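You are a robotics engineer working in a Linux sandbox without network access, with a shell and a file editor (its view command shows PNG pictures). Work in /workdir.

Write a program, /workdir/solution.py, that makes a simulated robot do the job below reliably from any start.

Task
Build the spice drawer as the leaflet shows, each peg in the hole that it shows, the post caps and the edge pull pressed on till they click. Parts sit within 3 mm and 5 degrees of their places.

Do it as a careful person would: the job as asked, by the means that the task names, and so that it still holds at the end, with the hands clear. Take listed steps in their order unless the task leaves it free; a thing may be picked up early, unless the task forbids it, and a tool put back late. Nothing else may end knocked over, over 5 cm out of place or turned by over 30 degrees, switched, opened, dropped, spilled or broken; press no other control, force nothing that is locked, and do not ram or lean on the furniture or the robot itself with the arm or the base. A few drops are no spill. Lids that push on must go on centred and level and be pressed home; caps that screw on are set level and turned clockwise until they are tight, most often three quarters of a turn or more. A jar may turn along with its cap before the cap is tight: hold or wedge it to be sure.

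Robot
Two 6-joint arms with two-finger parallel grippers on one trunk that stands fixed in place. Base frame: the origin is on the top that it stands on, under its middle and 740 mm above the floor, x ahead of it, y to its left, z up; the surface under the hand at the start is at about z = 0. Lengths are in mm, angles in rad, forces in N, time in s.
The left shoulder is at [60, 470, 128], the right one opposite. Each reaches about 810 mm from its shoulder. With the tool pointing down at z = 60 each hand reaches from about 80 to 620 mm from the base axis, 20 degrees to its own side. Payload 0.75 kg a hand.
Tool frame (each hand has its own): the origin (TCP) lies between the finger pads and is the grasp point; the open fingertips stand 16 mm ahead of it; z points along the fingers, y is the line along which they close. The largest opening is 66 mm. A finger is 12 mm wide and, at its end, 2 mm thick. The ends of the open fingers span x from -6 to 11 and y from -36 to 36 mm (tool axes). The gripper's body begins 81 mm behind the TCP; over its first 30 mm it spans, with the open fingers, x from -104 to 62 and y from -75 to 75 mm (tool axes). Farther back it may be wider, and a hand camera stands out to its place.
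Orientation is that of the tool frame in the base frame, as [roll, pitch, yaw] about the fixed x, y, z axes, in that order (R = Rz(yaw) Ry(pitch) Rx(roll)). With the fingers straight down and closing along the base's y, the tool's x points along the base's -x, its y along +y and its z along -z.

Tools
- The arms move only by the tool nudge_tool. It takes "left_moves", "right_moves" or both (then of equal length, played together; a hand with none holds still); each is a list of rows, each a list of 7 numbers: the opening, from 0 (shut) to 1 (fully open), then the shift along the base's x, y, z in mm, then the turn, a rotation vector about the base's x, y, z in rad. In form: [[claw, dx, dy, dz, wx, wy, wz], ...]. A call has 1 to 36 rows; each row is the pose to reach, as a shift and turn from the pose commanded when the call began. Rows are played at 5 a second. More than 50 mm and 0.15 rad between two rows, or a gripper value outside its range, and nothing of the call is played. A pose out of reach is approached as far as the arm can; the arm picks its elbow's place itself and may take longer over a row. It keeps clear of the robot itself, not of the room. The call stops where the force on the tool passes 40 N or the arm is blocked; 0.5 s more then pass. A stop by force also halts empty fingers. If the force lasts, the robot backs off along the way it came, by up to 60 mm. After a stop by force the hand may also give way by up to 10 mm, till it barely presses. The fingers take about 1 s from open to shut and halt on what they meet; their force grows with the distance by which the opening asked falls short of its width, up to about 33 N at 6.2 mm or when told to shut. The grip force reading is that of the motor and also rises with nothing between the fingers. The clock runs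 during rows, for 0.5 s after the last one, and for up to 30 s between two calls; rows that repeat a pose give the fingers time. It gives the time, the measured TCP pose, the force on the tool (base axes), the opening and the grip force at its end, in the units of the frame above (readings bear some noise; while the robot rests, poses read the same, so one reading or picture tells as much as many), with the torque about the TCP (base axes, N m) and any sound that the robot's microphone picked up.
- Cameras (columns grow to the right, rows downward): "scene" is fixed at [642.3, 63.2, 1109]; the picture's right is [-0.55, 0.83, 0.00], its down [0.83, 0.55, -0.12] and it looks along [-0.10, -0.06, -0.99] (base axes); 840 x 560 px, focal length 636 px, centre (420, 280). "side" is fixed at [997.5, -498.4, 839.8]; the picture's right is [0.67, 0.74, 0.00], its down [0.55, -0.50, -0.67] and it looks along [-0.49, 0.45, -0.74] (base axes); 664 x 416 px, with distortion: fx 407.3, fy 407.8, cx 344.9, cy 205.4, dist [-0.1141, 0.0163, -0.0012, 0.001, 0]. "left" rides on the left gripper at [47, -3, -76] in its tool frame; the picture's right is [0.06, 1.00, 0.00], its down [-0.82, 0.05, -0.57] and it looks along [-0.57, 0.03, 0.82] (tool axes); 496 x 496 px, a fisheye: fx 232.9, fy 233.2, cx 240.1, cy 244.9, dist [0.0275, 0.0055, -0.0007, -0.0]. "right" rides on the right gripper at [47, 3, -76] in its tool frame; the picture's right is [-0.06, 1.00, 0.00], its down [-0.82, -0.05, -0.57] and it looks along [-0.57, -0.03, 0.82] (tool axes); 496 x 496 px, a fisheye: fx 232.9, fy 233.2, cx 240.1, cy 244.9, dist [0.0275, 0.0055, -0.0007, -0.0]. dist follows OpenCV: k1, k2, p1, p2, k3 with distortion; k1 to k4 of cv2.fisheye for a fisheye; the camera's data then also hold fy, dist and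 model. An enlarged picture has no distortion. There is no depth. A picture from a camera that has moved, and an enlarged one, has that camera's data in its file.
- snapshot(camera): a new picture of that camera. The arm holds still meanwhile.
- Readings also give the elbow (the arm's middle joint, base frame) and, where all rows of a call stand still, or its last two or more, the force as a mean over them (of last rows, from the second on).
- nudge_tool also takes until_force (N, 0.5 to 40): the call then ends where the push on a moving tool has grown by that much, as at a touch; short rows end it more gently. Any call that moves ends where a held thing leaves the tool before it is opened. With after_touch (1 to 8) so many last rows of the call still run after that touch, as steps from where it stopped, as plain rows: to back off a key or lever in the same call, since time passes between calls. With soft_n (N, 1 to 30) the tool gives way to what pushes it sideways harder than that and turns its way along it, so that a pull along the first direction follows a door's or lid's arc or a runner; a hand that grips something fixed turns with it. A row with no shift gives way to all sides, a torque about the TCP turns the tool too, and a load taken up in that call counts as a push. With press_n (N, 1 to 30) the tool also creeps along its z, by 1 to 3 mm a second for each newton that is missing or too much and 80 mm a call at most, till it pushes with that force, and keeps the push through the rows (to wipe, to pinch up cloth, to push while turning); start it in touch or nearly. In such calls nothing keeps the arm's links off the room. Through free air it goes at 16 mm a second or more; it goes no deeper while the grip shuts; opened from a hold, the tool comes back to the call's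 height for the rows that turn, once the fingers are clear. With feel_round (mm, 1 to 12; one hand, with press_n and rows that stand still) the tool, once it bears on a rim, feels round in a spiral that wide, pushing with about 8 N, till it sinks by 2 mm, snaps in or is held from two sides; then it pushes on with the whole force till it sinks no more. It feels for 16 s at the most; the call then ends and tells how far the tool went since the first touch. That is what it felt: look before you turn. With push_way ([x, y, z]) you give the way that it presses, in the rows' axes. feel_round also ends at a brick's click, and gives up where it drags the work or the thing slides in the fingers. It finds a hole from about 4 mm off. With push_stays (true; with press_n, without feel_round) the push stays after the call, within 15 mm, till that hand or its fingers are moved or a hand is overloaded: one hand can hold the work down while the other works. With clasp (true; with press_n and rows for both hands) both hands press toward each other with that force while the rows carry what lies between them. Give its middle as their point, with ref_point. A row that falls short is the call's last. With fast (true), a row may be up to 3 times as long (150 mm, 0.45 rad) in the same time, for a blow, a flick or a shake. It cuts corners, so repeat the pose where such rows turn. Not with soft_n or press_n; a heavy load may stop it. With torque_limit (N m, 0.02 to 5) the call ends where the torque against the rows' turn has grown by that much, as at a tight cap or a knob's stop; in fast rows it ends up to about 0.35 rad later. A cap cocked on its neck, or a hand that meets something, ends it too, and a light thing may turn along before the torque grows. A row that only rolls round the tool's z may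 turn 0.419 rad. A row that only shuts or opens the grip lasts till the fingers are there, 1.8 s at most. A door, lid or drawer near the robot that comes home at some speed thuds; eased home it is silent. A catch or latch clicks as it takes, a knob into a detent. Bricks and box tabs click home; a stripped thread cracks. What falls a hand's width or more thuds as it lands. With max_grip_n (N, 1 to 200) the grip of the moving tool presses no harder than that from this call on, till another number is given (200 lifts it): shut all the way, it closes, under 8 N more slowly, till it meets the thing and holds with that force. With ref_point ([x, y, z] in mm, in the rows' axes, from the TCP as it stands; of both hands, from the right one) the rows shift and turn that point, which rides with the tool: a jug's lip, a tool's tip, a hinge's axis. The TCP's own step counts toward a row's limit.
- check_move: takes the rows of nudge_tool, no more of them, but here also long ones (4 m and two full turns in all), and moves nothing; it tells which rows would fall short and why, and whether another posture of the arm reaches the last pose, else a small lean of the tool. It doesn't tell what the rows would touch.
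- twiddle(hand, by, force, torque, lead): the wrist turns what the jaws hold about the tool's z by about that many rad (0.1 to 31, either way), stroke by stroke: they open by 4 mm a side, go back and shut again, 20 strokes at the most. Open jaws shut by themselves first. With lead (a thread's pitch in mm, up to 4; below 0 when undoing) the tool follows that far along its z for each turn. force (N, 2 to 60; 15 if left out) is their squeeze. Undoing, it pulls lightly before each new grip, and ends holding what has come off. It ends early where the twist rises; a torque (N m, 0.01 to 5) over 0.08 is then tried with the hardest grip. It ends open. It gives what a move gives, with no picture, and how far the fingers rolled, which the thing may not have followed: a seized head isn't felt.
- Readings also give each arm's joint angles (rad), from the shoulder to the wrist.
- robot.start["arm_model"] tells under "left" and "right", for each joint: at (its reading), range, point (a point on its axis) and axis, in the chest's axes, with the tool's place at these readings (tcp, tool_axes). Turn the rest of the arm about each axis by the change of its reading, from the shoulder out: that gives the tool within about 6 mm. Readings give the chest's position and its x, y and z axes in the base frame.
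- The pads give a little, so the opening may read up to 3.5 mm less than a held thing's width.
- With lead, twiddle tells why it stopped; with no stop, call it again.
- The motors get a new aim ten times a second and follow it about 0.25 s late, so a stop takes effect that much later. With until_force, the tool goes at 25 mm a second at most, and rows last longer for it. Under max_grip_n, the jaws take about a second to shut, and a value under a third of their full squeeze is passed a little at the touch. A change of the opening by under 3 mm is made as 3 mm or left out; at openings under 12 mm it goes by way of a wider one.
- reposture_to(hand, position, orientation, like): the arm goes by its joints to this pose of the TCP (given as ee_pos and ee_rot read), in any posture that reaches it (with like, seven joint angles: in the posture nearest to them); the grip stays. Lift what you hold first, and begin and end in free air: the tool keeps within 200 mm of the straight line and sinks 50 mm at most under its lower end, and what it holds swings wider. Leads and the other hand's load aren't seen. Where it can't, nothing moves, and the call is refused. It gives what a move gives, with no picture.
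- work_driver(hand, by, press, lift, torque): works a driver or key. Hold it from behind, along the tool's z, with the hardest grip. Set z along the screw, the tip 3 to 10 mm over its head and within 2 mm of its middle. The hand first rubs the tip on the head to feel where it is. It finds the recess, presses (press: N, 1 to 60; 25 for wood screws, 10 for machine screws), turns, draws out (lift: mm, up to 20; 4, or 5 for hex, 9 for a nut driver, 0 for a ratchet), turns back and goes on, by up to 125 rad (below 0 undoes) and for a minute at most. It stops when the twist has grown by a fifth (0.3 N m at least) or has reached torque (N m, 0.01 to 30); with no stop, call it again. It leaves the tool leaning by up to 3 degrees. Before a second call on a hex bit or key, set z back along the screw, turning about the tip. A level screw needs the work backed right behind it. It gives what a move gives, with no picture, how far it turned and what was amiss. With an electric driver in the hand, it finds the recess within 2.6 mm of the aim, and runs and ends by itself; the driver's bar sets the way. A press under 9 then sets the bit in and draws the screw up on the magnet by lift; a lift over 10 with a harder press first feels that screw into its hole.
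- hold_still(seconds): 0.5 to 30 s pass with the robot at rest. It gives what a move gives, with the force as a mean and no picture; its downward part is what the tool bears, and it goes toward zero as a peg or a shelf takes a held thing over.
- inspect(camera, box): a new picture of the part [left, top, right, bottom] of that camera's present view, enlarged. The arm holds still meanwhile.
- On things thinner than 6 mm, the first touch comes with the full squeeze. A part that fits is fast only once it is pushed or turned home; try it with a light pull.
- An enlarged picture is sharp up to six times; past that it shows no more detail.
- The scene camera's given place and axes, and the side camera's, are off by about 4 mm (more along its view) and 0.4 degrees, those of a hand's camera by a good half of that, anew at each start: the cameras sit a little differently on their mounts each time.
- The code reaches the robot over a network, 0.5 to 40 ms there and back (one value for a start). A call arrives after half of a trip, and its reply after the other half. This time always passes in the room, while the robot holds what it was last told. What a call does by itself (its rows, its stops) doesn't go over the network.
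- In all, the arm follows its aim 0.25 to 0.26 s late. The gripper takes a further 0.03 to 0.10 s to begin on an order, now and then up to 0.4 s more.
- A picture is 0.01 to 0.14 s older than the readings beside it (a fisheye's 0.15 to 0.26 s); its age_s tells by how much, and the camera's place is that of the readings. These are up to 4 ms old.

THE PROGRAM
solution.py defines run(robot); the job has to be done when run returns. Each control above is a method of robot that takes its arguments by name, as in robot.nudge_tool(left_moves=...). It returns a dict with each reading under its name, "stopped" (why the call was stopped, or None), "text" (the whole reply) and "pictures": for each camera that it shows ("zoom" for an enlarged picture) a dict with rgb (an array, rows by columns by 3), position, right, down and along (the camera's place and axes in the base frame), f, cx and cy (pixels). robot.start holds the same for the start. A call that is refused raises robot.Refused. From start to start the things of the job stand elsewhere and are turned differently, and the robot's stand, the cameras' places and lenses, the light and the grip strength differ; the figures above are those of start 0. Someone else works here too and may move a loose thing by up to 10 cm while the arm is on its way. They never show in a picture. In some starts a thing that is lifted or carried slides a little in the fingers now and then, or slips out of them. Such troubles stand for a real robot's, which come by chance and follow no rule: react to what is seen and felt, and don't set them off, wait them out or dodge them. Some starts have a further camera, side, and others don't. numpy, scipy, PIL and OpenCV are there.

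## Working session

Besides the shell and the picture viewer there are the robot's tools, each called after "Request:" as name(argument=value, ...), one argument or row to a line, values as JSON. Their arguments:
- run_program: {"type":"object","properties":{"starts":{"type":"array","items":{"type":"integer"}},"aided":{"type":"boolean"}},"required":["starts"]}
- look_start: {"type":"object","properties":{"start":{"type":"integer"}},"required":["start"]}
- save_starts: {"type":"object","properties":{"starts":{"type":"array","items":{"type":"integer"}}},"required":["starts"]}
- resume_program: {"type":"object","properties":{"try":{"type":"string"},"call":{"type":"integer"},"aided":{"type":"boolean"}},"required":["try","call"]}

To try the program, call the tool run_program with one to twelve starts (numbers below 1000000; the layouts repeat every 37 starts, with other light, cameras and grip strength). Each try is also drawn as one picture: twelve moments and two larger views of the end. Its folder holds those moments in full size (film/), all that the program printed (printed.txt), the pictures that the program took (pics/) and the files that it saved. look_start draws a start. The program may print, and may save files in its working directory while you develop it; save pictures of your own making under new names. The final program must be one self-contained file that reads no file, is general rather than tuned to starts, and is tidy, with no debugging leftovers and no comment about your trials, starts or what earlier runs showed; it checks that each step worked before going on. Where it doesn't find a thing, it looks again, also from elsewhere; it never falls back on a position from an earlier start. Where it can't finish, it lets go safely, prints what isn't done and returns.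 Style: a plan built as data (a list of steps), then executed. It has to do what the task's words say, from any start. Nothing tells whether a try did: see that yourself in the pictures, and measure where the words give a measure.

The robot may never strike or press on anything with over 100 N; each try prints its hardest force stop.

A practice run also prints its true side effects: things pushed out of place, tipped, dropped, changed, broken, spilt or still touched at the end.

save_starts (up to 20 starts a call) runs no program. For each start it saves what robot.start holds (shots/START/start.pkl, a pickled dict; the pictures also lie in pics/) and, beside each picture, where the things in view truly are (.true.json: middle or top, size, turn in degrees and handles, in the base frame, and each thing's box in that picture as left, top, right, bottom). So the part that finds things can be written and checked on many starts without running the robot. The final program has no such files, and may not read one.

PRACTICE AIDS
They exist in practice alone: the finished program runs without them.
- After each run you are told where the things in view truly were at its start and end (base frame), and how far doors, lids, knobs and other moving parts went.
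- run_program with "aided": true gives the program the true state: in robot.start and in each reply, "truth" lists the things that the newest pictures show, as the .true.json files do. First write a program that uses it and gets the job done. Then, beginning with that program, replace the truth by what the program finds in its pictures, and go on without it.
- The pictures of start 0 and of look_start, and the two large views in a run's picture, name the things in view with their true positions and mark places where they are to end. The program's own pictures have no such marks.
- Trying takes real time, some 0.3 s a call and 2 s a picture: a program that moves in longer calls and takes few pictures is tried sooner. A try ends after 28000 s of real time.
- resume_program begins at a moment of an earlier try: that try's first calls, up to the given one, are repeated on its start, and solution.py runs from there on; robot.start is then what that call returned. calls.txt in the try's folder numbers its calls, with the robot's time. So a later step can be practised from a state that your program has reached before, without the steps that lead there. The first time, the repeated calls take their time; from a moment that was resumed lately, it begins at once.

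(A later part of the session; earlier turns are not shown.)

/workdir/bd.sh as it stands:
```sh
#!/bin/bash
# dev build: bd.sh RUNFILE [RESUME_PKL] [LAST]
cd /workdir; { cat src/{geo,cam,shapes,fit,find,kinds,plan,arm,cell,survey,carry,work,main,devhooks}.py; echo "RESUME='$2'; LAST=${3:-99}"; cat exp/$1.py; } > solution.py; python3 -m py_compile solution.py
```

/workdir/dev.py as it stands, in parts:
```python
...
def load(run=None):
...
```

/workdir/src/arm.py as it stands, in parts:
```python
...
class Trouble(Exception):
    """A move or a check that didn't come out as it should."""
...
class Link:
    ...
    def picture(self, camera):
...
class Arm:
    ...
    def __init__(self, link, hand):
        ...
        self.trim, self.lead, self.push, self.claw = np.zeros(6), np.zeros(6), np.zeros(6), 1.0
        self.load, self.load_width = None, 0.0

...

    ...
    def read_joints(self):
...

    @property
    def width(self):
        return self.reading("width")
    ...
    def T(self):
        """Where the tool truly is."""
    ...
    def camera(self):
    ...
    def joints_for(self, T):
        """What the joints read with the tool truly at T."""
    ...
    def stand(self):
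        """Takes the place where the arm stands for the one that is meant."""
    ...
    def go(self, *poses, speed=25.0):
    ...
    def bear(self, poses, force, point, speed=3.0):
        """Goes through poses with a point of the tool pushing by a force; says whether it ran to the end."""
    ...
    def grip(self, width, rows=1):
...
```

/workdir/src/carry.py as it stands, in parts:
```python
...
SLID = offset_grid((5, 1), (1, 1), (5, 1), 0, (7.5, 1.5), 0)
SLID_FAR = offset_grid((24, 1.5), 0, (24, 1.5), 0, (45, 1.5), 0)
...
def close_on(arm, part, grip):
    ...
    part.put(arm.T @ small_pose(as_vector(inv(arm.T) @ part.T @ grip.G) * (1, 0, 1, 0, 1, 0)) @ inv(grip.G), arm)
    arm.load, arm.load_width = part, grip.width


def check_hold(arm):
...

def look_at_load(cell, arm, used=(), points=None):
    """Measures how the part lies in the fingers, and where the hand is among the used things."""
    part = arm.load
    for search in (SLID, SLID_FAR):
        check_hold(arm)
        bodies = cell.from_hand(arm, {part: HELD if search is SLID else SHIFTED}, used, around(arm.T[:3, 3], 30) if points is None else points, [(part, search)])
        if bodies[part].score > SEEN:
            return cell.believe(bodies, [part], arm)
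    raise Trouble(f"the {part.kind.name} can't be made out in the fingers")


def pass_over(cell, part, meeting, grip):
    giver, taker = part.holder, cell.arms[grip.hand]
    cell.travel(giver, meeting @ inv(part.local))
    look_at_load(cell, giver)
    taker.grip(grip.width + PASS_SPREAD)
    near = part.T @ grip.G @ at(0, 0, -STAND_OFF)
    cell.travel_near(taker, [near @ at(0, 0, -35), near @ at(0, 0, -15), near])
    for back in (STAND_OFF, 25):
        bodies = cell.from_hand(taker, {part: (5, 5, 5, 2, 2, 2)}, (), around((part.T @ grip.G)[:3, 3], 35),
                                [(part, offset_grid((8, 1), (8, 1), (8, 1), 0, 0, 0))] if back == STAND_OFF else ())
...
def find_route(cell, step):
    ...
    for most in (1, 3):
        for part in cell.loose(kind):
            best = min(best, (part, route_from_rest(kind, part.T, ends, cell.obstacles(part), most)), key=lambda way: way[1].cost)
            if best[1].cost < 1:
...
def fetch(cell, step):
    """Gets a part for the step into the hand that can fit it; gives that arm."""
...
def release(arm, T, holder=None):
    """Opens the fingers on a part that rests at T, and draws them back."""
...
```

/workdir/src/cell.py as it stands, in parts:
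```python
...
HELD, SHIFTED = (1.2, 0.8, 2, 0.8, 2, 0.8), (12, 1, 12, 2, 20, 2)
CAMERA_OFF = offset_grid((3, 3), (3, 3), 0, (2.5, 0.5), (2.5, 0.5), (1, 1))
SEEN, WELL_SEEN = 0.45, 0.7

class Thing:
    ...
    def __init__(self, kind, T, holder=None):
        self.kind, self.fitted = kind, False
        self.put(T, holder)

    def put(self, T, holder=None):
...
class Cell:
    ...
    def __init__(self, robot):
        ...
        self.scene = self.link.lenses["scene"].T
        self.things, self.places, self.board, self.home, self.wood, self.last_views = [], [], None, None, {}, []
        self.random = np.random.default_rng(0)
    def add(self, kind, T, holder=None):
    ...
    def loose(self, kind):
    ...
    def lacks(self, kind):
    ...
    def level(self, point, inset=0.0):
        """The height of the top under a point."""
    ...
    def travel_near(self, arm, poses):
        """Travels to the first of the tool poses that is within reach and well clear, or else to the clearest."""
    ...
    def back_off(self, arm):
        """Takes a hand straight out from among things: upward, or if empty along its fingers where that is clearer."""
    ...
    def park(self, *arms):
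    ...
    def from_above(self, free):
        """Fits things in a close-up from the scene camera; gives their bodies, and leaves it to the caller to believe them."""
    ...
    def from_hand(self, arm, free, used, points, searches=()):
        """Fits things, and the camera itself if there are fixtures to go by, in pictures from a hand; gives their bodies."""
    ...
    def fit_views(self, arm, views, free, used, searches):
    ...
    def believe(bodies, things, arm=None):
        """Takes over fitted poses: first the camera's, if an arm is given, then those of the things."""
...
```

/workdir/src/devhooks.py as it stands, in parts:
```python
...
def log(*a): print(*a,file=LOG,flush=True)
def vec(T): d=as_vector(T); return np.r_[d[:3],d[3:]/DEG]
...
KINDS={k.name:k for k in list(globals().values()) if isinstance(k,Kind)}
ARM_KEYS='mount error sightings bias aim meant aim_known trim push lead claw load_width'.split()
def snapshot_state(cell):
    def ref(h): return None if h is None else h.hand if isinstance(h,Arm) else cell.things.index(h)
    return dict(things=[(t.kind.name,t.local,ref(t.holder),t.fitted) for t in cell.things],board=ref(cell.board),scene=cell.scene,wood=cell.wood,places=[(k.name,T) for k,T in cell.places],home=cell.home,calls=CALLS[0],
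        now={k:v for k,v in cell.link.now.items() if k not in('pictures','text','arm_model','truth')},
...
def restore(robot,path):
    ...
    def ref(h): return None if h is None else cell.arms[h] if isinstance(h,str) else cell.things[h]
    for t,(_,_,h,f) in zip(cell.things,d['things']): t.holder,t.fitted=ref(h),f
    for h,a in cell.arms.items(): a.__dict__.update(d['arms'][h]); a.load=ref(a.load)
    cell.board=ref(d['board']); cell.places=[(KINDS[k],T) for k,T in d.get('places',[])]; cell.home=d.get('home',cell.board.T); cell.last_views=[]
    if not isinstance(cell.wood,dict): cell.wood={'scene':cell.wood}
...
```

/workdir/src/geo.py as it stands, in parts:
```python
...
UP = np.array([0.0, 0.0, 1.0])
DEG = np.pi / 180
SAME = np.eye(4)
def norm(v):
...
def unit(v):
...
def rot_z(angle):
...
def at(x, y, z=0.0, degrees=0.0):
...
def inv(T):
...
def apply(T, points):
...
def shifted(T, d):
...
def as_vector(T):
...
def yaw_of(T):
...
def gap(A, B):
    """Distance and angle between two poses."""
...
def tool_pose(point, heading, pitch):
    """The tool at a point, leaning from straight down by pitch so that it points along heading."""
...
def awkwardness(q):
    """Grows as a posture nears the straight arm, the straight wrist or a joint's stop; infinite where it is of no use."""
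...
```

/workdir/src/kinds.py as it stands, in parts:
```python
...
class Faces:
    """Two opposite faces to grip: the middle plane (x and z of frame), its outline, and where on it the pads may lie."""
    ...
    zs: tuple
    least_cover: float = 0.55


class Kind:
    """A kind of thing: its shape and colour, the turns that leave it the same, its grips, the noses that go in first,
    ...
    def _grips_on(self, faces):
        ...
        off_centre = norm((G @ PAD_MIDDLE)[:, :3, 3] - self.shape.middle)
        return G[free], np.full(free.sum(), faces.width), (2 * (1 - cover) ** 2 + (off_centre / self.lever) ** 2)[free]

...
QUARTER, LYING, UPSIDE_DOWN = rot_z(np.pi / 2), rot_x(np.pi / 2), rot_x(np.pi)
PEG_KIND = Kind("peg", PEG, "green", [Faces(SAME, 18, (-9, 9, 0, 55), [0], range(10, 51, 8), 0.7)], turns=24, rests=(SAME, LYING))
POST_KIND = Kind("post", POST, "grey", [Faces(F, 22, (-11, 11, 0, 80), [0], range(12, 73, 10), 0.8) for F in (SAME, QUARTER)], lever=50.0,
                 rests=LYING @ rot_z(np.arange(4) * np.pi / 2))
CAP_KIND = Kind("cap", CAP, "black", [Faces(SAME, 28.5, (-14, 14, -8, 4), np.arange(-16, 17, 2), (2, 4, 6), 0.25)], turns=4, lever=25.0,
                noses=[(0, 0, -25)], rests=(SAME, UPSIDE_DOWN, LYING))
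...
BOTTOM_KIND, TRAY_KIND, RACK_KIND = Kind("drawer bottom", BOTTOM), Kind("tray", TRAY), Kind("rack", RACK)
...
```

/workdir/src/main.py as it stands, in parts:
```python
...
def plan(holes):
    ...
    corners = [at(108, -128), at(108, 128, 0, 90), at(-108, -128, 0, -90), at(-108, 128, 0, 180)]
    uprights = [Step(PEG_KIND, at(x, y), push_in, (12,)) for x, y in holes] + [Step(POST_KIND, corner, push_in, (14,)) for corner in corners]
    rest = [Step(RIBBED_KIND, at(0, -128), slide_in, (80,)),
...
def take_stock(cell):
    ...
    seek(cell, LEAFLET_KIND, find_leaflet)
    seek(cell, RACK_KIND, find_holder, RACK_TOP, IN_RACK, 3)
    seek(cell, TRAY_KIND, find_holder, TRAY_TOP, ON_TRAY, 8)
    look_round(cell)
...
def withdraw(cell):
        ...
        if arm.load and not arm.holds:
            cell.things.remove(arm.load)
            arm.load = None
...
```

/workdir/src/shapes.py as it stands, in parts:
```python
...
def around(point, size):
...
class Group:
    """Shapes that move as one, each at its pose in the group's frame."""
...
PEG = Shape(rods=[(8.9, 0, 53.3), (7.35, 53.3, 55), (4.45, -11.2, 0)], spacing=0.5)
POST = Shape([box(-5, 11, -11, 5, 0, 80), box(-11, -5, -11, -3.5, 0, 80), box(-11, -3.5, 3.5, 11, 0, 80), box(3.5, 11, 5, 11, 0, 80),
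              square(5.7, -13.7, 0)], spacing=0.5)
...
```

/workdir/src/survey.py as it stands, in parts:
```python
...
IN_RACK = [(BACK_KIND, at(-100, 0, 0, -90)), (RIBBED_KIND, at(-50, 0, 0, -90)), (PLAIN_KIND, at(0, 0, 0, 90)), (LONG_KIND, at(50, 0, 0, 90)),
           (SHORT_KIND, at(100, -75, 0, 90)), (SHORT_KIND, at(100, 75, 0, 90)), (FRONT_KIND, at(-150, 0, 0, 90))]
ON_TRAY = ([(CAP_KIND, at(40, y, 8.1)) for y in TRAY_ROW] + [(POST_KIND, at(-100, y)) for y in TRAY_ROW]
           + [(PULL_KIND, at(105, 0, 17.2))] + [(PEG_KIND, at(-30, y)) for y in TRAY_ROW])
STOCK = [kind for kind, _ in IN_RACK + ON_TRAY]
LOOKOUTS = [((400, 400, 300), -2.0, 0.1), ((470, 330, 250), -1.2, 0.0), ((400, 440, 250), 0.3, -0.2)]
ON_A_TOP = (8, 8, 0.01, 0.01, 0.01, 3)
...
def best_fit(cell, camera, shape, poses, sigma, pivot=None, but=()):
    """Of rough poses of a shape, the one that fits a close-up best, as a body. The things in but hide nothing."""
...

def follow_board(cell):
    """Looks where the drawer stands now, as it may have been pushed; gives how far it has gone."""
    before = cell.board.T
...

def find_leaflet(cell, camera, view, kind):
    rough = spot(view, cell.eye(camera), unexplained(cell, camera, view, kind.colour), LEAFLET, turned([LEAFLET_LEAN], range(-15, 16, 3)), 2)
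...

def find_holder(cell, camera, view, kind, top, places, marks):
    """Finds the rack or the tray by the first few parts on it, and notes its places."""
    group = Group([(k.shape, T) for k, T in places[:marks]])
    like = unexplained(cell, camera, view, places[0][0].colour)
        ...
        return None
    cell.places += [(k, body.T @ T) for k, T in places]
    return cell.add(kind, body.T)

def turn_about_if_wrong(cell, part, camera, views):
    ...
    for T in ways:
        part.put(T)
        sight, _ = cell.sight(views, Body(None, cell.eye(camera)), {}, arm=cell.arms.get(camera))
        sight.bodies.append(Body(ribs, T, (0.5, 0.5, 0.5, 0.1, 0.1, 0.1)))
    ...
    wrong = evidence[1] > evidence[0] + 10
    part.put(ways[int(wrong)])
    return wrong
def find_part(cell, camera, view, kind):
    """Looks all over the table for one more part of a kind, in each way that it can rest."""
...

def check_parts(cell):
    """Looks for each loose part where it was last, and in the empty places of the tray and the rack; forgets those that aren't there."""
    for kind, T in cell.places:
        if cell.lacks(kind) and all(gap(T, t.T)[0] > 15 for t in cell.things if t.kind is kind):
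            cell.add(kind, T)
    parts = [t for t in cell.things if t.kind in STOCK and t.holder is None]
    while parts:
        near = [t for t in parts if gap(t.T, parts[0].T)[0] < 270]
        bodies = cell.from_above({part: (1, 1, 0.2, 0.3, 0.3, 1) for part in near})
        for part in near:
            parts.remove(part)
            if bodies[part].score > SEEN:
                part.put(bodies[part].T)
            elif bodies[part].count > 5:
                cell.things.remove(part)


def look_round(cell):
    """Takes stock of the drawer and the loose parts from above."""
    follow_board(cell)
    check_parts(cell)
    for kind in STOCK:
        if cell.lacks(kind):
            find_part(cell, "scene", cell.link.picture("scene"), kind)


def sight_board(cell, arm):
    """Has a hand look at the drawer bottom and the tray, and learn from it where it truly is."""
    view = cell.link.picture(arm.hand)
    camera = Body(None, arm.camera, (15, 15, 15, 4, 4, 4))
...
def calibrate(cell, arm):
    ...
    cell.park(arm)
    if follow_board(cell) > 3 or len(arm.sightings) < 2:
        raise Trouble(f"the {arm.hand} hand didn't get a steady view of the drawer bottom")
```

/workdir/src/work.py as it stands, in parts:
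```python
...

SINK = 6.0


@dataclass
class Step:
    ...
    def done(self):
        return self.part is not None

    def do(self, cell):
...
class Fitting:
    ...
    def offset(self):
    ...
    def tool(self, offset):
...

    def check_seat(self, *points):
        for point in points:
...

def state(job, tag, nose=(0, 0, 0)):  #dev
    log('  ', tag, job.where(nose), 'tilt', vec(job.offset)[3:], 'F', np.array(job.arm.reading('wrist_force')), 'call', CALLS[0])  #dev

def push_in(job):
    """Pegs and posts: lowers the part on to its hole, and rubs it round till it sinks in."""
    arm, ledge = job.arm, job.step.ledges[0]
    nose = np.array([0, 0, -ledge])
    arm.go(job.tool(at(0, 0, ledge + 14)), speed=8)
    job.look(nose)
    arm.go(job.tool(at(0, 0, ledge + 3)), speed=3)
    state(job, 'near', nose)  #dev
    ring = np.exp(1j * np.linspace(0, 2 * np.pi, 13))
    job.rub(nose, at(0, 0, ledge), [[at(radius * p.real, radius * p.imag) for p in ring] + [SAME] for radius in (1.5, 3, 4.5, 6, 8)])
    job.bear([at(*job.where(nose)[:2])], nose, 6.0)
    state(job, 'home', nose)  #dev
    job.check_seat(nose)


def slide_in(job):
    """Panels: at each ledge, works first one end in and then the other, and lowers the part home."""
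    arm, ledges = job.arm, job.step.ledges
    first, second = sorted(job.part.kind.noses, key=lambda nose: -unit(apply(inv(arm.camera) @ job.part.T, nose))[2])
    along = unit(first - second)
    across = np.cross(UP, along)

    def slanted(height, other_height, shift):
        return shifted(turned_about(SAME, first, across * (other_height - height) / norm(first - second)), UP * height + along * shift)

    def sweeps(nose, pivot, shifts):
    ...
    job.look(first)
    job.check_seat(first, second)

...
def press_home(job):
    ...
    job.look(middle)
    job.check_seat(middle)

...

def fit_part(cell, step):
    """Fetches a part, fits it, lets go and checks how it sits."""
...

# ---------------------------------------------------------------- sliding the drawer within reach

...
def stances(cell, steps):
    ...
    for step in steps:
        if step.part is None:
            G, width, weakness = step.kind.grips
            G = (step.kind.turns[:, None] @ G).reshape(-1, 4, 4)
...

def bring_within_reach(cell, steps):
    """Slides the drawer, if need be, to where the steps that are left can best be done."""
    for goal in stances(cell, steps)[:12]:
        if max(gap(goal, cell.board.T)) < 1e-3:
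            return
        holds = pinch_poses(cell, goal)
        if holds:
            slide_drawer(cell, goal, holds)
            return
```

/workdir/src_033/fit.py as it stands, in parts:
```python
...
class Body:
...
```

```bash
cd /workdir && cat lg.sh; for s in 44 46 47 48; do echo == $s; awk '/^STEP 8/{exit} /^STEP|  rub|  home|  near|NOT SEATED|TROUBLE/' runs/035_start$s/log.txt | cut -c1-110 | head -64; done | head -230
```

```text
#!/bin/bash
# lg.sh RUN STEP : compact log of one step
sed -n "/^STEP $2 /,/^== checkpoint/p" /workdir/runs/$1/log.txt | grep -v "above\|fit scene\|  board \|   miss" | sed -E 's/ err\[[^]]*\]//g; s/ +/ /g; s/\[ /[/g; s/\. /  /g; s/ +/ /g' | cut -c1-${3:-170}
== 44
STEP 0 the peg at (-66, 64) on the drawer bottom
   near [-0.1 -0.6 14.7] tilt [-0.4  0.1 -0. ] F [-0.4 -0.1  1.3] call 77
   rub [ 0.3 -0.4  9.9] tilt [-0.   0.1 -0. ] F [-0.2 -1.7  2.7] call 78
   rub [ 0.9 -2.7  9. ] tilt [-0.4 -0.1 -0.1] F [-1.7  1.  -1.3] call 79
   rub [ 1.2 -3.6  5.5] tilt [-0.6 -0.6  0.1] F [-3.1  3.5 -0.1] call 80
   home [ 1.  -2.1  1.3] tilt [ 0.5 -0.2  0.2] F [ 2.7 -3.8 10.6] call 81
  NOT SEATED? 0.18077261705382547 0.3215927900443183 0.22977124274488994
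STEP 1 the peg at (-22, 30) on the drawer bottom
TROUBLE things aren't where they were call 107
TROUBLE things aren't where they were call 121
TROUBLE things aren't where they were call 135
TROUBLE things aren't where they were call 149
TROUBLE things aren't where they were call 163
TROUBLE things aren't where they were call 177
== 46
STEP 0 the peg at (-66, 64) on the drawer bottom
   near [-1.2  0.4 15.3] tilt [-0.1  0.  -0.1] F [1.  0.5 0.7] call 68
   rub [0.1 3.1 5.9] tilt [0.9 0.1 0.2] F [-0.8  1.9  0.8] call 69
   home [-0.3  3.6  0.5] tilt [ 0.3  0.  -0.1] F [ 1.3 -2.7 11.6] call 70
STEP 1 the peg at (-22, 30) on the drawer bottom
   near [-1.8 -1.4 12.1] tilt [-0.1  0.3 -0.1] F [-2.8 -1.8  1.7] call 97
   rub [-0.1 -0.6  9.8] tilt [-0.3  0.   0. ] F [-2.5 -2.9  1.1] call 98
   rub [-1.9 -2.6  7.8] tilt [-0.6  0.7 -0.2] F [ 2.   0.6 -0.6] call 99
   home [-1.9 -3.   1.2] tilt [ 0.1  0.1 -0. ] F [2.  2.6 9. ] call 100
STEP 2 the peg at (22, 98) on the drawer bottom
   near [ 0.1  0.8 14.2] tilt [ 0.1 -0.2 -0.1] F [-0.4 -1.3  1.5] call 127
   rub [-0.2  0.7 11.2] tilt [0.  0.2 0.1] F [-0.3 -0.9  4. ] call 128
   rub [-0.5  0.6  8.7] tilt [ 0.2 -0.3 -0.1] F [ 4.3 -3.6 -2.4] call 129
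   home [-0.4  1.4 -0.1] tilt [ 0.2 -0.  -0.1] F [ 1.9 -1.3 10.2] call 130
STEP 3 the peg at (66, 30) on the drawer bottom
   near [-0.8  0.5 14. ] tilt [ 0.  -0.   0.2] F [0.9 1.1 0.2] call 174
   rub [-1.2  0.1 11.7] tilt [-0.1  0.3 -0.4] F [0.1 1.3 4.8] call 175
   rub [ 0.9 -2.1 11.9] tilt [-0.3 -0.  -0.2] F [-2.2 -2.4  1.7] call 176
   rub [ 0.  -3.8  4.9] tilt [-0.8  0.4 -0.2] F [3.1 1.7 0.6] call 177
   home [ 0.1 -5.6  0.1] tilt [-0.6  0.3  0.1] F [2.5 1.6 7.3] call 178
  NOT SEATED? 0.16536675786136282 0.2156963259219995 0.7220634028350593
STEP 4 the post at (108, -128) on the drawer bottom
   near [ 0.4  0.  16.6] tilt [0.2 0.1 0.1] F [0.2 0.5 1.9] call 222
   rub [ 1.4  0.4 16.3] tilt [-0.1 -0.4  0.2] F [ 0.2 -0.4  8.6] call 223
   rub [-2.  -0.2  7.4] tilt [-0.4  0.8 -0.1] F [ 5.   1.6 -0.4] call 224
   home [-2.4 -0.   2.2] tilt [-0.4  0.   0.1] F [ 1.2  0.4 10.9] call 225
STEP 5 the post at (108, 128) on the drawer bottom
   near [-0.3  0.2 17.4] tilt [ 0.1 -0.   0.2] F [0.8 0.3 2.1] call 253
   rub [-0.8 -1.2 17.4] tilt [-0.7 -0.3 -0.3] F [ 2.1 -4.4  5.7] call 254
   rub [-0.8  2.4 10.7] tilt [ 0.4 -0.3 -0.1] F [-4.6  4.8 -0.7] call 255
   home [-1.1  2.4  3.3] tilt [-0.6 -0.1 -0.2] F [ 1.6 -1.6 10.7] call 256
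TROUBLE the post didn't go home call 256
   near [ 2.1 -0.7 16.2] tilt [0.1 0.1 0.1] F [-2.9  3.1  1. ] call 271
   rub [-0.9 -1.2 16. ] tilt [-0.2  0.5  0.1] F [0.5 0.5 2.1] call 272
   rub [ 0.3  1.4 10.5] tilt [ 0.4 -0.3  0.1] F [-3.5  5.4 -0.1] call 273
   home [-0.2  1.5  1.6] tilt [-0.4 -0.3 -0. ] F [0.3 0.7 9.3] call 274
STEP 6 the post at (-108, -128) on the drawer bottom
   near [ 1.  -0.2 15.8] tilt [-0.1 -0.1 -0. ] F [0.3 0.4 2.2] call 318
   rub [ 1.8 -0.6 10.1] tilt [-0.1 -0.2 -0.1] F [2.5 1.  0.7] call 319
   home [ 2.1 -1.3  0.3] tilt [-0.3 -0.2  0.3] F [-0.7  0.8 11.8] call 320
STEP 7 the post at (-108, 128) on the drawer bottom
   near [ 0.8 -1.7 15.8] tilt [-0.3 -0.4  0.1] F [-0.2  1.5  0.6] call 348
   rub [ 0.5 -0.9 13.5] tilt [-0.1 -0.1  0. ] F [-0.3  0.9  8.4] call 349
   rub [ 2.3 -1.3 13.7] tilt [-0.2 -0.1 -0.2] F [-3.3  1.6  1.1] call 350
   rub [ 0.9 -0.9 10.5] tilt [-0.2 -0.1 -0.2] F [-2.1  1.6  0. ] call 351
   home [ 1.2 -0.4 -0.2] tilt [ 0.1 -0.3 -0.1] F [ 3.8 -4.9  8.2] call 352
== 47
STEP 0 the peg at (-66, 64) on the drawer bottom
   near [ 0.8 -0.4 13.8] tilt [ 0.  -0.  -0.1] F [ 0.5 -1.4  1.2] call 69
   rub [ 0.1 -0.3 10. ] tilt [-0.3  0.1 -0.2] F [-0.7  0.9  1.1] call 70
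   rub [ 0.1 -1.8  7.5] tilt [-0.6 -0.1  0.1] F [-1.3  0.7 -0.1] call 71
   home [ 0.4 -1.3  0.2] tilt [ 0.1 -0.4  0.3] F [ 1.9 -2.  11.2] call 72
STEP 1 the peg at (-22, 30) on the drawer bottom
   near [-0.3  0.6 15.1] tilt [-0.   0.2  0. ] F [ 0.7 -0.4  0.6] call 99
   rub [-0.1  0.1  9.6] tilt [ 0.  -0.2 -0.2] F [-1.6  2.4  1.1] call 100
   rub [1.8 2.  6.5] tilt [ 0.5 -0.5 -0.2] F [-2.4  1.7 -1.8] call 101
   home [2.8 2.6 0.8] tilt [ 0.1 -0.3 -0. ] F [ 3.7 -3.6  7.6] call 102
STEP 2 the peg at (22, 98) on the drawer bottom
   near [ 0.2  0.5 14.8] tilt [ 0.1 -0.  -0.1] F [0.7 0.1 0.6] call 129
   rub [0.2 0.2 8.4] tilt [ 0.   0.2 -0. ] F [ 1.7 -1.8  2.1] call 130
   home [-0.8  0.4 -0.4] tilt [ 0.2  0.4 -0.1] F [-0.7  0.4  9.9] call 131
STEP 3 the peg at (66, 30) on the drawer bottom
   near [-0.3 -0.2 16.3] tilt [-0.2  0.1 -0. ] F [ 0.1 -0.3  0.9] call 158
   rub [-0.   1.  11.6] tilt [-0.1 -0.   0.1] F [-2.6  1.6  4.2] call 159
   rub [0.2 0.2 9.2] tilt [ 0.2 -0.2 -0.1] F [ 6.  -6.7 -2. ] call 160
   rub [ 1.9  1.7 12.4] tilt [ 0.2 -0.2  0. ] F [-1.8  1.8 -1. ] call 161
   rub [ 0.   0.9 12.3] tilt [ 0.2 -0.2 -0.1] F [-0.1  0.9 -0.2] call 162
   rub [ 0.3  1.4 12.4] tilt [ 0.2 -0.2 -0.1] F [-4.7  4.1  0. ] call 163
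   rub [ 0.1  1.7 11.7] tilt [ 0.5 -0.2  0.1] F [-4.9  4.6 -0.5] call 165
TROUBLE the peg didn't find its way in call 165
   near [-0.6  0.3 14.7] tilt [-0.1  0.   0.1] F [-4.5  5.5 -0.7] call 180
   rub [-0.1  0.1 10.1] tilt [-0.1 -0.  -0. ] F [ 1.5 -2.   1.4] call 181
   rub [0.4 2.7 2.1] tilt [ 1.2 -0.2 -0.3] F [ 3.6 -2.8 -1.4] call 182
   home [1.2 5.4 1.1] tilt [ 0.6 -0.2 -0.1] F [ 2.3 -1.2 -0.4] call 183
STEP 4 the post at (108, -128) on the drawer bottom
   near [-1.5  0.2 16.8] tilt [ 0.   0.3 -0. ] F [-2.4  0.3  3.6] call 227
   rub [-1.3 -0.3 10.2] tilt [-0.1  0.3 -0. ] F [1.7 1.  1.4] call 228
   home [-0.9 -0.3  3.2] tilt [-0.3 -0.4 -0.1] F [-2.9 -0.6 11.5] call 229
TROUBLE the post didn't go home call 229
   near [ 0.2 -0.4 17.6] tilt [-0.1 -0.  -0.1] F [ 0.1 -0.1  1. ] call 244
   rub [ 2.1  0.8 17.6] tilt [ 0.2 -0.7  0.2] F [-0.1  2.   7.1] call 245
   rub [ 0.6 -0.4 17.4] tilt [-0.  -0.5 -0. ] F [2.5 1.8 5. ] call 246
   rub [-2.4 -0.3  6.9] tilt [-0.3  0.4 -0.3] F [ 4.8  3.9 -1.9] call 247
   home [-0.5  0.3  3.4] tilt [-0.  -0.7  0.1] F [ 0.7  0.2 10.5] call 248
TROUBLE the post didn't go home call 248
   near [-0.1 -0.2 17.3] tilt [ 0.1  0.1 -0.2] F [-1.5  0.   2.6] call 263
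   rub [ 2.2  0.3 17. ] tilt [ 0.2 -0.6  0.1] F [2.4 0.9 7.4] call 264
   rub [-1.6 -0.4  8.7] tilt [-0.1  0.3 -0.1] F [1.5 2.  0.3] call 265
   home [-0.7 -0.3  3.1] tilt [-0.1 -0.4  0. ] F [-0.6  0.   9.9] call 266
TROUBLE the post didn't go home call 266
   near [-0.   0.2 17.8] tilt [ 0.1 -0.1  0.2] F [0.5 0.5 1.2] call 281
   rub [ 0.3 -0.1 17.3] tilt [-0.1 -0.6 -0.1] F [ 0.4 -0.4  5.3] call 282
   rub [ 0.7  0.5 17.3] tilt [ 0.  -0.3 -0.1] F [3.2 2.1 2.5] call 283
   rub [-2.8 -0.3  8.4] tilt [-0.2  0.6 -0.2] F [ 4.1  2.9 -1.1] call 284
   home [-2.6 -0.7  3.2] tilt [-0.1 -0.2 -0. ] F [-0.6 -0.9  9.2] call 285
TROUBLE the post didn't go home call 285
   near [-0.2 -0.3 17.2] tilt [-0.1  0.   0.1] F [-2.3 -1.3  1.3] call 300
   rub [ 1.7  0.3 17. ] tilt [ 0.1 -0.4  0.1] F [ 1.  -0.2  6.8] call 301
   rub [-2.2  0.2  7.5] tilt [-0.2  0.8 -0. ] F [ 3.9  2.  -0.8] call 302
   home [-1.  -0.3  3.1] tilt [-0.1 -0.5 -0.1] F [-1.  -0.1  9.2] call 303
TROUBLE the post didn't go home call 303
   near [ 1.1 -0.7 16.9] tilt [-0.1 -0.2 -0.2] F [1.2 1.1 3.2] call 318
   rub [ 1.8 -0.1 16.9] tilt [ 0.1 -0.5 -0.1] F [-1.4 -0.8  6.4] call 319
   rub [-1.8 -0.5  7.9] tilt [-0.3  0.4 -0.2] F [ 3.6  2.6 -1.6] call 320
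   home [-1.1  0.1  2.8] tilt [-0.  -0.2 -0. ] F [-0.6 -0.8 11.1] call 321
STEP 5 the post at (108, 128) on the drawer bottom
   near [ 0.5 -0.3 18.1] tilt [-0.1 -0.  -0.1] F [0.1 0.2 0.6] call 349
   rub [-0.3  1.1 11.3] tilt [ 0.1 -0.1 -0.1] F [ 2.1 -1.   0.3] call 350
   rub [-0.3  1.7  9.4] tilt [ 0.3 -0.1 -0. ] F [-1.9  1.9 -2. ] call 351
   home [0.3 2.2 2.5] tilt [-0.1 -0.4 -0.1] F [-0.9  0.2 10.6] call 352
STEP 6 the post at (-108, -128) on the drawer bottom
== 48
STEP 0 the peg at (-66, 64) on the drawer bottom
   near [ 0.7  0.6 14.8] tilt [ 0.1 -0.2 -0.2] F [-0.9  0.2  0.9] call 71
   rub [-0.4  0.4  9.6] tilt [-0.   0.1  0. ] F [ 0.9 -1.7  2.2] call 72
   rub [0.3 2.3 5. ] tilt [ 0.7 -0.1  0. ] F [ 2.2 -3.2 -2.8] call 73
   home [0.3 2.6 1.2] tilt [-0.1 -0.2 -0. ] F [ 3.6 -4.4  5.2] call 74
  NOT SEATED? 0.19454565342774943 0.7464946262896304 0.706751665647195
STEP 1 the peg at (-22, 30) on the drawer bottom
   near [ 0.9 -0.1 15.6] tilt [-0.1 -0.1  0.2] F [ 0.  -1.3  0.8] call 101
   rub [-0.2 -0.  11. ] tilt [-0.2  0.3  0.2] F [ 2.4 -1.9  5.1] call 102
   rub [-0.5  0.8  5.6] tilt [0.5 0.2 0.1] F [ 5.4 -5.1 -1.7] call 103
   home [-0.4  0.6  0. ] tilt [-0.   0.   0.1] F [0.8 0.3 7.4] call 104
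STEP 2 the peg at (22, 98) on the drawer bottom
   near [-0.7  0.2 14.5] tilt [ 0.1  0.2 -0. ] F [ 1.3 -0.1  1.2] call 131
   rub [ 0.1 -0.9 11.4] tilt [-0.  -0.2 -0.1] F [-0.7  1.7  4.5] call 132
   rub [ 0.1 -0.2  8.2] tilt [-0.   0.3 -0.2] F [ 2.4 -3.6 -0.5] call 133
   home [ 0.3 -0.4  0.1] tilt [-0.3 -0.2  0.1] F [-1.2  0.6  8.3] call 134
STEP 3 the peg at (66, 30) on the drawer bottom
   near [ 1.1  0.4 16.3] tilt [-0.  -0.2  0.2] F [0.5 0.5 1.1] call 161
   rub [ 0.8  0.3 11.9] tilt [ 0.  -0.2 -0. ] F [2.4 0.8 3.9] call 162
   rub [ 1.2 -0.3 11.6] tilt [0.3 0.  0.1] F [6.7 5.4 0.3] call 163
   rub [-1.4  0.1  7.3] tilt [ 0.5  0.6 -0. ] F [ 4.9  3.3 -1. ] call 164
   home [-1.1  0.2  4. ] tilt [ 0.1 -0.3 -0. ] F [-1.2 -0.4  9.8] call 165
TROUBLE the peg didn't go home call 165
   near [ 0.4 -0.8 15. ] tilt [ 0.  -0.1 -0.2] F [-4.8 -2.6 -0.5] call 180
   rub [-0.7 -0.7 10. ] tilt [-0.1  0.2  0. ] F [2.1 1.4 2.2] call 181
   rub [-1.8 -0.5  5.1] tilt [ 0.3  0.5 -0.1] F [ 5.9  4.8 -0.9] call 182
   home [-1.  -0.6  2.6] tilt [ 0.  -0.3 -0. ] F [0.4 1.3 8.6] call 183
STEP 4 the post at (108, -128) on the drawer bottom
   near [ 0.2  0.8 16.6] tilt [-0.1 -0.1  0.1] F [0.8 0.3 0.6] call 227
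   rub [-0.5  0.7 10. ] tilt [ 0. -0. -0.] F [1.5 1.8 1.8] call 228
   home [-0.5  1.7 -0.3] tilt [ 0.7  0.2 -0. ] F [ 1.2 -0.6 10.3] call 229
STEP 5 the post at (108, 128) on the drawer bottom
   near [-0.4  0.8 17.1] tilt [-0.   0.3 -0. ] F [-1.   0.6  1.1] call 256
   rub [ 0.5 -0.1 13.2] tilt [0.1 0.1 0.1] F [-4.3  3.6  0.9] call 257
   rub [ 0.4  0.1 10.2] tilt [ 0.1 -0.1 -0. ] F [ 1.5 -0.4 -0.9] call 258
   home [0.1 0.1 0.4] tilt [-0.4 -0.3 -0.1] F [ 0.5 -0.3  9.5] call 259
STEP 6 the post at (-108, -128) on the drawer bottom
   near [-0.2 -0.3 17.4] tilt [-0.2  0.  -0.1] F [0.5 0.3 0.6] call 303
   rub [ 0.2  0.2 12.9] tilt [0.1 0.  0.2] F [ 1.5 -0.5  6.3] call 304
   rub [ 1.8 -1.5  9.4] tilt [-0.2 -0.3 -0.1] F [-0.9  0.2 -0.1] call 305
   home [ 2.  -0.8 -0.3] tilt [ 0.1 -0.2  0. ] F [ 0.5  1.  10.2] call 306
STEP 7 the post at (-108, 128) on the drawer bottom
   near [-0.1 -0.1 16.4] tilt [ 0.1 -0.1  0.3] F [-0.1  0.1  0.5] call 335
   rub [-0.1 -0.6 10.5] tilt [-0.3 -0.1  0. ] F [ 1.  -2.9  1.7] call 336
   home [-0.3 -0.5  0.3] tilt [-0.1  0.1 -0. ] F [ 0.6 -2.8 12.3] call 337
```

```bash
cd /workdir && cat sub.py && cp -r src src_035 && cat > /tmp/e1.py <<'EOF'
from sub import *
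# ---- pegs and posts
cut('work','def push_in(job):','def slide_in(job):','''def push_in(job):
    """Pegs and posts: pecks at the hole, with a look after each miss, and presses the part home."""
    ledge = job.step.ledges[0]
    nose = np.array([0, 0, -ledge])
    job.arm.go(job.tool(at(0, 0, ledge + 14)), speed=8)
    job.look(nose)
    for peck in range(10):
        spot = rot_z(2.4 * peck)[:2, 0] * max(0, 0.25 * (peck - 1))
        if job.lower(nose, spot, ledge + np.array([8, 6, 4, 2, -1, -4, -7])):
            break
        job.look(nose)
        job.touching(nose, ledge)
        job.bear([shifted(job.offset, UP * 5), at(*spot, ledge + 10)], nose, 0.0, speed=3)
    else:
        raise Trouble(f"the {job.part.kind.name} didn't find its hole")
    for force in (6.0, 10.0):
        job.bear([at(*job.where(nose)[:2], 2)], nose, force)
        state(job, 'home', nose)  #dev
        job.look(nose)
        if job.where(nose)[2] < 2:
            break
    job.check_seat(6, nose)


''')
cut('work','    def check_seat(self, *points):','def state(job','''    def lower(self, nose, spot, heights):
        """Lowers the part step by step with its nose kept over a spot; says whether it followed all the way."""
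        aim = np.array(spot)
        for height in heights:
            self.bear([at(*aim, height)], nose, 0.0)
            state(self, 'lower %.1f' % height, nose)  #dev
            if self.where(nose)[2] > height + 3:
                return False
            aim -= 0.6 * (self.where(nose)[:2] - spot)
        return True

    def touching(self, nose, height):
        """Makes up the depth that the camera misjudged, from the height at which the nose is known to stand."""
        ray = unit(apply(self.part.T, nose) - self.arm.camera[:3, 3])
        self.arm.bias = shifted(self.arm.bias, ray * np.clip(self.where(nose)[2] - height, -4, 4) / max(-ray[2], 0.5))
        state(self, 'touching', nose)  #dev

    def check_seat(self, height, *points):
        for point in points:
            miss = self.where(point)
            if miss[2] > height or norm(miss[:2]) > 7 or self.offset[2, 2] < np.cos(10 * DEG):
                raise Trouble(f"the {self.part.kind.name} didn't go home")


''')
sub('work','    job.check_seat(first, second)','    job.check_seat(job.step.drop + 16, first, second)')
sub('work','    job.check_seat(middle)','    job.check_seat(5, middle)')
cut('work','def fit_part(cell, step):','# ---------------------------------------------------------------- sliding','''def view_from_aside(cell, arm, part):
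    """Takes an empty hand to where its camera sees a panel's face and ends at a slant."""
    cell.back_off(arm)
    arm.grip(66)
    headings = yaw_of(part.T) + np.array([35, 60, 90, 120, 145]) * DEG
    heading, pitch = (a.ravel() for a in np.meshgrid(np.r_[headings, headings + np.pi], (0, 0.25)))
    poses = tool_pose(shifted(part.T, UP * 150)[:3, 3] - 140 * rot_z(heading)[:, :3, 0], heading, pitch)
    read = arm.joints_for(poses)
    cell.travel_near(arm, poses[np.argsort(awkwardness(read) + np.abs(read - arm.read_joints()).max(1))])


def check_fit(cell, arm, part):
    """Looks how a part that has been let go sits; if it isn't in its place, it counts as loose again."""
    if part.kind.long:
        view_from_aside(cell, arm, part)
    place = part.T
    body = cell.from_hand(arm, {part: SEATED}, cell.drawer, np.vstack([part.corners, around(place[:3, 3], 35)]), [(part, UNSEATED)])[part]
    miss = as_vector(inv(place) @ body.T)
    log('  seat', part.kind.name, '%.2f/%d' % (body.score, body.count), vec(inv(place) @ body.T))  #dev
    if body.score < SEEN:
        cell.things.remove(part)
    elif miss[2] > 2.8 or norm(miss[:2]) > 4.5 or norm(miss[3:]) > 8 * DEG:
        part.put(body.T, cell.board)
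    else:
        return
    part.fitted = False
    raise Trouble(f"the {part.kind.name} didn't stay in its place")


def fit_part(cell, step):
    """Fetches a part, fits it, lets go and checks how it sits."""
    arm = fetch(cell, step)
    job = Fitting(cell, arm, step)
    step.how(job)
    step.part, job.part.fitted = job.part, True
    release(arm, job.goal, cell.board)
    check_fit(cell, arm, job.part)
    cell.park(arm)


''')
sub('work','SINK = 6.0\n','''SINK = 6.0
SEATED, UNSEATED = (1.5, 1, 4, 2, 2, 2), offset_grid((6, 2), (6, 2), (14, 2), (6, 3), (6, 2), 0)
''')
sub('work','        return self.part is not None\n','        return self.part is not None and self.part.fitted\n')
sub('work','        follow_board(cell)\n        fit_part','        follow_fixtures(cell)\n        fit_part')
sub('work','        if step.part is None:\n','        if not step.done:\n')
cut('work','def bring_within_reach(cell, steps):',None,'''def bring_within_reach(cell, steps):
    """Slides the drawer, if need be, to where the steps that are left can best be done."""
    for _ in range(3):
        for goal in stances(cell, steps)[:12]:
            if max(gap(goal, cell.board.T)) < 1e-3:
                return
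            holds = pinch_poses(cell, goal)
            if holds:
                slide_drawer(cell, goal, holds)
                break
''') if False else None
EOF
grep -n "def cut" -A12 sub.py
```

```text
def sub(f,a,b,n=1):
    f='/workdir/src/'+f+'.py'; s=open(f).read(); assert a in s,(f,a); open(f,'w').write(s.replace(a,b) if n==0 else s.replace(a,b,n))
def cut(f,a,b,new):
    f='/workdir/src/'+f+'.py'; s=open(f).read(); i=s.index(a); j=s.index(b,i) if b else len(s); open(f,'w').write(s[:i]+new+s[j:])
3:def cut(f,a,b,new):
4-    f='/workdir/src/'+f+'.py'; s=open(f).read(); i=s.index(a); j=s.index(b,i) if b else len(s); open(f,'w').write(s[:i]+new+s[j:])
```

```bash
cd /workdir && for s in 44 46 47 48; do echo == $s; grep -m14 "fit scene\|above" runs/035_start$s/log.txt | sed -E 's/ err\[[^]]*\]//g; s/\[[^]]*\]//g; s/ +/ /g' | cut -c1-200; done; grep -h "hand " runs/035_start47/log.txt | sed -E 's/ +/ /g' | sed -n '130,175p' | cut -c1-220
```

```text
== 44
 #1 fit scene 0.77/589 
 #2 fit scene 0.65/553 
 #3 fit scene 0.79/2082 
 #4 fit scene 0.79/1462 
 #5 fit scene 0.54/1374 
 #6 fit scene 0.49/1485 
 #7 fit scene 0.83/767 
 #8 above back 0.87/322 ribbed 0.85/303 plain 0.96/238 long 0.89/266 short 0.75/151 short 0.74/139 oak 0.33/326 
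 #9 above cap 0.55/122 cap 0.60/123 cap 0.66/123 cap 0.65/123 post 0.90/111 post 0.92/115 post 0.92/116 post 0.92/118 edge 0.77/315 peg 0.03/83 peg 0.69/85 peg 0.72/86 peg 0.09/90 
 #10 fit scene 0.79/588 
 #11 fit scene 0.79/654 
 #12 fit scene 0.32/139 
 #13 fit scene 0.35/139 
 #14 fit scene 0.68/100 
== 46
 #1 fit scene 0.65/462 
 #2 fit scene 0.29/522 
 #3 fit scene 0.80/1871 
 #4 fit scene 0.60/1862 
 #5 fit scene 0.53/1906 
 #6 fit scene 0.78/1257 
 #7 fit scene 0.95/557 
 #8 above back 0.87/277 ribbed 0.86/255 plain 0.97/201 long 0.89/233 short 0.95/151 short 0.96/140 oak 0.88/289 
 #9 above cap 0.74/117 cap 0.74/117 cap 0.76/117 cap 0.80/118 post 0.92/98 post 0.91/98 post 0.94/104 post 0.97/103 edge 0.87/363 peg 0.10/78 peg 0.77/77 peg 0.73/78 peg 0.03/79 
 #10 fit scene 0.72/99 
 #11 fit scene 0.70/105 
 #12 fit scene 0.68/105 
 #17 fit scene 0.95/557 
 #22 fit scene 0.95/557 
== 47
 #1 fit scene 0.78/482 
 #2 fit scene 0.67/518 
 #3 fit scene 0.74/1933 
 #4 fit scene 0.81/1344 
 #5 fit scene 0.54/1341 
 #6 fit scene 0.50/1357 
 #7 fit scene 0.86/683 
 #8 above back 0.85/283 ribbed 0.80/279 plain 0.90/211 long 0.82/235 short 0.82/139 short 0.85/126 oak 0.88/295 
 #9 above cap 0.72/119 cap 0.71/119 cap 0.74/118 cap 0.72/118 post 0.89/113 post 0.92/116 post 0.92/118 post 0.91/119 edge 0.80/300 peg 0.05/84 peg 0.74/84 peg 0.78/87 peg 0.14/87 
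 #10 fit scene 0.78/104 
 #11 fit scene 0.73/108 
 #12 fit scene 0.71/108 
 #17 fit scene 0.86/683 
 #22 fit scene 0.86/683 
== 48
 #1 fit scene 0.86/335 
 #2 fit scene 0.38/343 
 #3 fit scene 0.66/2358 
 #4 fit scene 0.48/2340 
 #5 fit scene 0.74/1481 
 #6 fit scene 0.91/859 
 #7 above back 0.85/340 ribbed 0.84/355 plain 0.93/248 long 0.86/282 short 0.85/169 short 0.82/165 oak 0.79/331 
 #8 above cap 0.75/124 cap 0.57/124 cap 0.64/125 cap 0.66/125 post 0.93/120 post 0.88/119 post 0.89/122 post 0.94/128 edge 0.81/328 peg 0.00/87 peg 0.76/87 peg 0.75/90 peg 0.00/91 
 #9 fit scene 0.72/128 
 #10 fit scene 0.72/130 
 #11 fit scene 0.33/125 
 #12 fit scene 0.37/122 
 #13 fit scene 0.71/130 
 #14 fit scene 0.32/125 
```

```bash
cd /workdir && sed -i 's/^'"'''"') if False else None/'"'''"')/' /tmp/e1.py && cat >> /tmp/e1.py <<'EOF'
sub('work','        follow_fixtures(cell)\n','''        for fixture in cell.fixtures:
            if fixture is cell.board or any(part.holder is fixture for part in cell.loose(self.kind)):
                follow(cell, fixture)
''')
sub('work','''    follow_board(cell)
    log('  seen\'''','''    look_round(cell)
    log('  seen\'''')
# ---- fixtures that move
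cut('survey','def follow_board(cell):','def find_leaflet','''def follow(cell, fixture):
    """Looks where a fixture stands now, with all that is on it, as it may have been pushed; gives how far it has gone."""
    before, corners = fixture.T, fixture.corners
    things = [t for t in cell.things if fixture in (t, t.holder)]
    group = Group([(t.kind.shape, inv(before) @ t.T) for t in things])
    body = best_fit(cell, "scene", group, [before], ON_A_TOP, SAME, things)
    if body.score < 0.8 * fixture.score or gap(body.T, before)[0] > 5:
        view, rough = cell.link.picture("scene"), Body(group, before)
        poses = Sight([view], Body(None, cell.scene), [rough]).search(rough, offset_grid((111, 3), (111, 3), 0, 0, 0, (30, 1.5)), view, [rough])
        body = best_fit(cell, "scene", group, poses + [body.T], ON_A_TOP, SAME, things)
    log('  follow', fixture.kind.name, '%.2f' % body.score, vec(inv(before) @ body.T), 'from home %s' % vec(inv(cell.home) @ body.T) if fixture is cell.board else '')  #dev
    if body.score > SEEN:
        fixture.put(body.T)
        fixture.score = body.score
    elif fixture is cell.board:
        raise Trouble("the drawer bottom wasn't found again")
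    return np.abs(corners - fixture.corners).max()


''')
sub('survey','''    cell.places += [(k, body.T @ T) for k, T in places]
    return cell.add(kind, body.T)''','''    return cell.add(kind, body.T) if body.score > SEEN else None''')
sub('survey','''    if body.score < SEEN:
        return None
    return cell.add(kind, body.T) if''','''    return cell.add(kind, body.T) if''')
sub('survey','''def find_holder(cell, camera, view, kind, top, places, marks):
    """Finds the rack or the tray by the first few parts on it, and notes its places."""
''','''def find_holder(cell, camera, view, kind, top, marks):
    """Finds the rack or the tray by the first few parts on it."""
    places = PLACES[kind]
''')
sub('survey','STOCK = [kind for kind, _ in IN_RACK + ON_TRAY]\n','''PLACES = {RACK_KIND: IN_RACK, TRAY_KIND: ON_TRAY}
STOCK = [kind for kind, _ in IN_RACK + ON_TRAY]
''')
sub('survey','        part.put(T)\n        sight, _','        part.put(T, part.holder)\n        sight, _')
sub('survey','    part.put(ways[int(wrong)])','    part.put(ways[int(wrong)], part.holder)')
cut('survey','def check_parts(cell):','def sight_board','''def check_parts(cell):
    """Looks for each part where it was last, and in the empty places of the tray and the rack; forgets those that aren't there."""
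    for fixture in cell.fixtures:
        for kind, place in PLACES.get(fixture.kind, ()):
            if cell.lacks(kind) and all(gap(fixture.T @ place, t.T)[0] > 15 for t in cell.things if t.kind is kind):
                cell.add(kind, fixture.T @ place, fixture)
    parts = [t for t in cell.things if t.kind in STOCK and not isinstance(t.holder, Arm)]
    while parts:
        near = [t for t in parts if t.holder is parts[0].holder and gap(t.T, parts[0].T)[0] < 350]
        bodies = cell.from_above({part: (1, 1, 0.2, 0.3, 0.3, 1) for part in near})
        for part in near:
            parts.remove(part)
            if bodies[part].score < (GONE if part.fitted else SEEN) and bodies[part].count > 5:
                cell.forget(part)
            elif not part.fitted:
                part.put(bodies[part].T, part.holder)


def look_round(cell):
    """Takes stock of the fixtures and the parts from above."""
    for fixture in cell.fixtures:
        follow(cell, fixture)
    check_parts(cell)
    for kind in STOCK:
        if cell.lacks(kind):
            find_part(cell, "scene", cell.link.picture("scene"), kind)


''')
sub('survey','if follow_board(cell) > 3','if follow(cell, cell.board) > 3')
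sub('cell','SEEN, WELL_SEEN = 0.45, 0.7','GONE, SEEN, WELL_SEEN = 0.3, 0.45, 0.7')
sub('cell','        self.kind, self.fitted = kind, False\n','        self.kind, self.fitted, self.score = kind, False, WELL_SEEN\n')
sub('cell','self.things, self.places, self.board, self.home, self.wood, self.last_views = [], [], None, None, {}, []','self.things, self.board, self.home, self.wood, self.last_views = [], None, None, {}, []')
sub('cell','''    @property
    def drawer(self):''','''    def forget(self, part):
        part.fitted = False
        self.things.remove(part)

    @property
    def drawer(self):''')
sub('carry','            cell.things.remove(part)','            cell.forget(part)')
sub('work','''        cell.things.remove(part)
    elif miss''','''        cell.forget(part)
    elif miss''')
sub('work','''        part.put(body.T, cell.board)
    else:
        return
    part.fitted = False
''','''        part.put(body.T, cell.board)
        part.fitted = False
    else:
        return
''')
sub('main','            cell.things.remove(arm.load)','            cell.forget(arm.load)')
sub('main','RACK_TOP, IN_RACK, 3','RACK_TOP, 3'); sub('main','TRAY_TOP, ON_TRAY, 8','TRAY_TOP, 8')
sub('devhooks',"places=[(k.name,T) for k,T in cell.places],","")
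sub('devhooks',"cell.places=[(KINDS[k],T) for k,T in d.get('places',[])]; ","")
sub('devhooks',"claw load_width'","claw load_width gripped'")
sub('devhooks',"a.load=ref(a.load)","a.load=ref(a.load); a.gripped=a.load.local if a.load and a.gripped is None else a.gripped")
# ---- in-hand looks
sub('arm','self.load, self.load_width = None, 0.0','self.load, self.load_width, self.gripped = None, 0.0, None')
sub('carry','    arm.load, arm.load_width = part, grip.width\n','    arm.load, arm.load_width, arm.gripped = part, grip.width, part.local\n')
cut('carry','def look_at_load(','def pass_over','''def look_at_load(cell, arm, used=(), points=None):
    """Measures how the part lies in the fingers, and where the hand is among the used things.
    Each look starts from the pose in which the part was gripped, until it has clearly shifted."""
    part = arm.load
    check_hold(arm)
    part.local = arm.gripped
    bodies = cell.from_hand(arm, {part: HELD}, used, around(arm.T[:3, 3], 30) if points is None else points, [(part, SLID)])
    if bodies[part].score < 0.8:
        other = cell.fit_views(arm, cell.last_views, {part: SHIFTED}, used, [(part, SLID_FAR)])
        bodies = other if other[part].score > bodies[part].score + 0.08 else bodies
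    if bodies[part].score < SEEN:
        raise Trouble(f"the {part.kind.name} can't be made out in the fingers")
    shift = bodies[part].offset(inv(arm.camera_in_tool) @ part.local)
    cell.believe(bodies, [part], arm)
    if norm(shift[:3]) > 4.5 or norm(shift[3:]) > 4 * DEG:
        log('  shifted in the fingers', np.r_[shift[:3], shift[3:] / DEG])  #dev
        arm.gripped = part.local


''')
sub('carry','''        for part in cell.loose(kind):
            best''','''        for part in [t for t in cell.loose(kind) if cell.level(t.T[:3, 3]) == cell.board.T[2, 3]] or cell.loose(kind):
            best''')
# ---- grips for lying parts
sub('kinds','''    least_cover: float = 0.55
''','''    least_cover: float = 0.55
    cost: float = 0.0
''')
sub('kinds','(2 * (1 - cover) ** 2 + (off_centre / self.lever) ** 2)[free]','(faces.cost + 2 * (1 - cover) ** 2 + (off_centre / self.lever) ** 2)[free]')
cut('kinds','PEG_KIND = Kind(','CAP_KIND =','''PEG_KIND = Kind("peg", PEG, "green", [Faces(SAME, 18, (-9, 9, 0, 55), [0], range(10, 51, 8), 0.7),
                                      Faces(SAME, 18, (-9, 9, 0, 55), (-5, 5), (26, 42), 0.55, 1.5)], turns=24, rests=(SAME, LYING))
POST_KIND = Kind("post", POST, "grey", [Faces(F, 22, (-11, 11, 0, 80), *where) for F in (SAME, QUARTER)
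                                        for where in [([0], range(12, 73, 10), 0.8), ((-4, 4), (42, 62), 0.6, 1.5)]],
                 lever=50.0, rests=LYING @ rot_z(np.arange(4) * np.pi / 2))
''')
# ---- the plan
sub('main','push_in, (12,))','push_in, (11.2,))'); sub('main','push_in, (14,))','push_in, (13.7,))')
EOF
./py /tmp/e1.py && grep -n "follow_board\|cell.places\|things.remove" src/*.py; ./bd.sh run "" 9
```

```text
src/cell.py:57:        self.things.remove(part)
```

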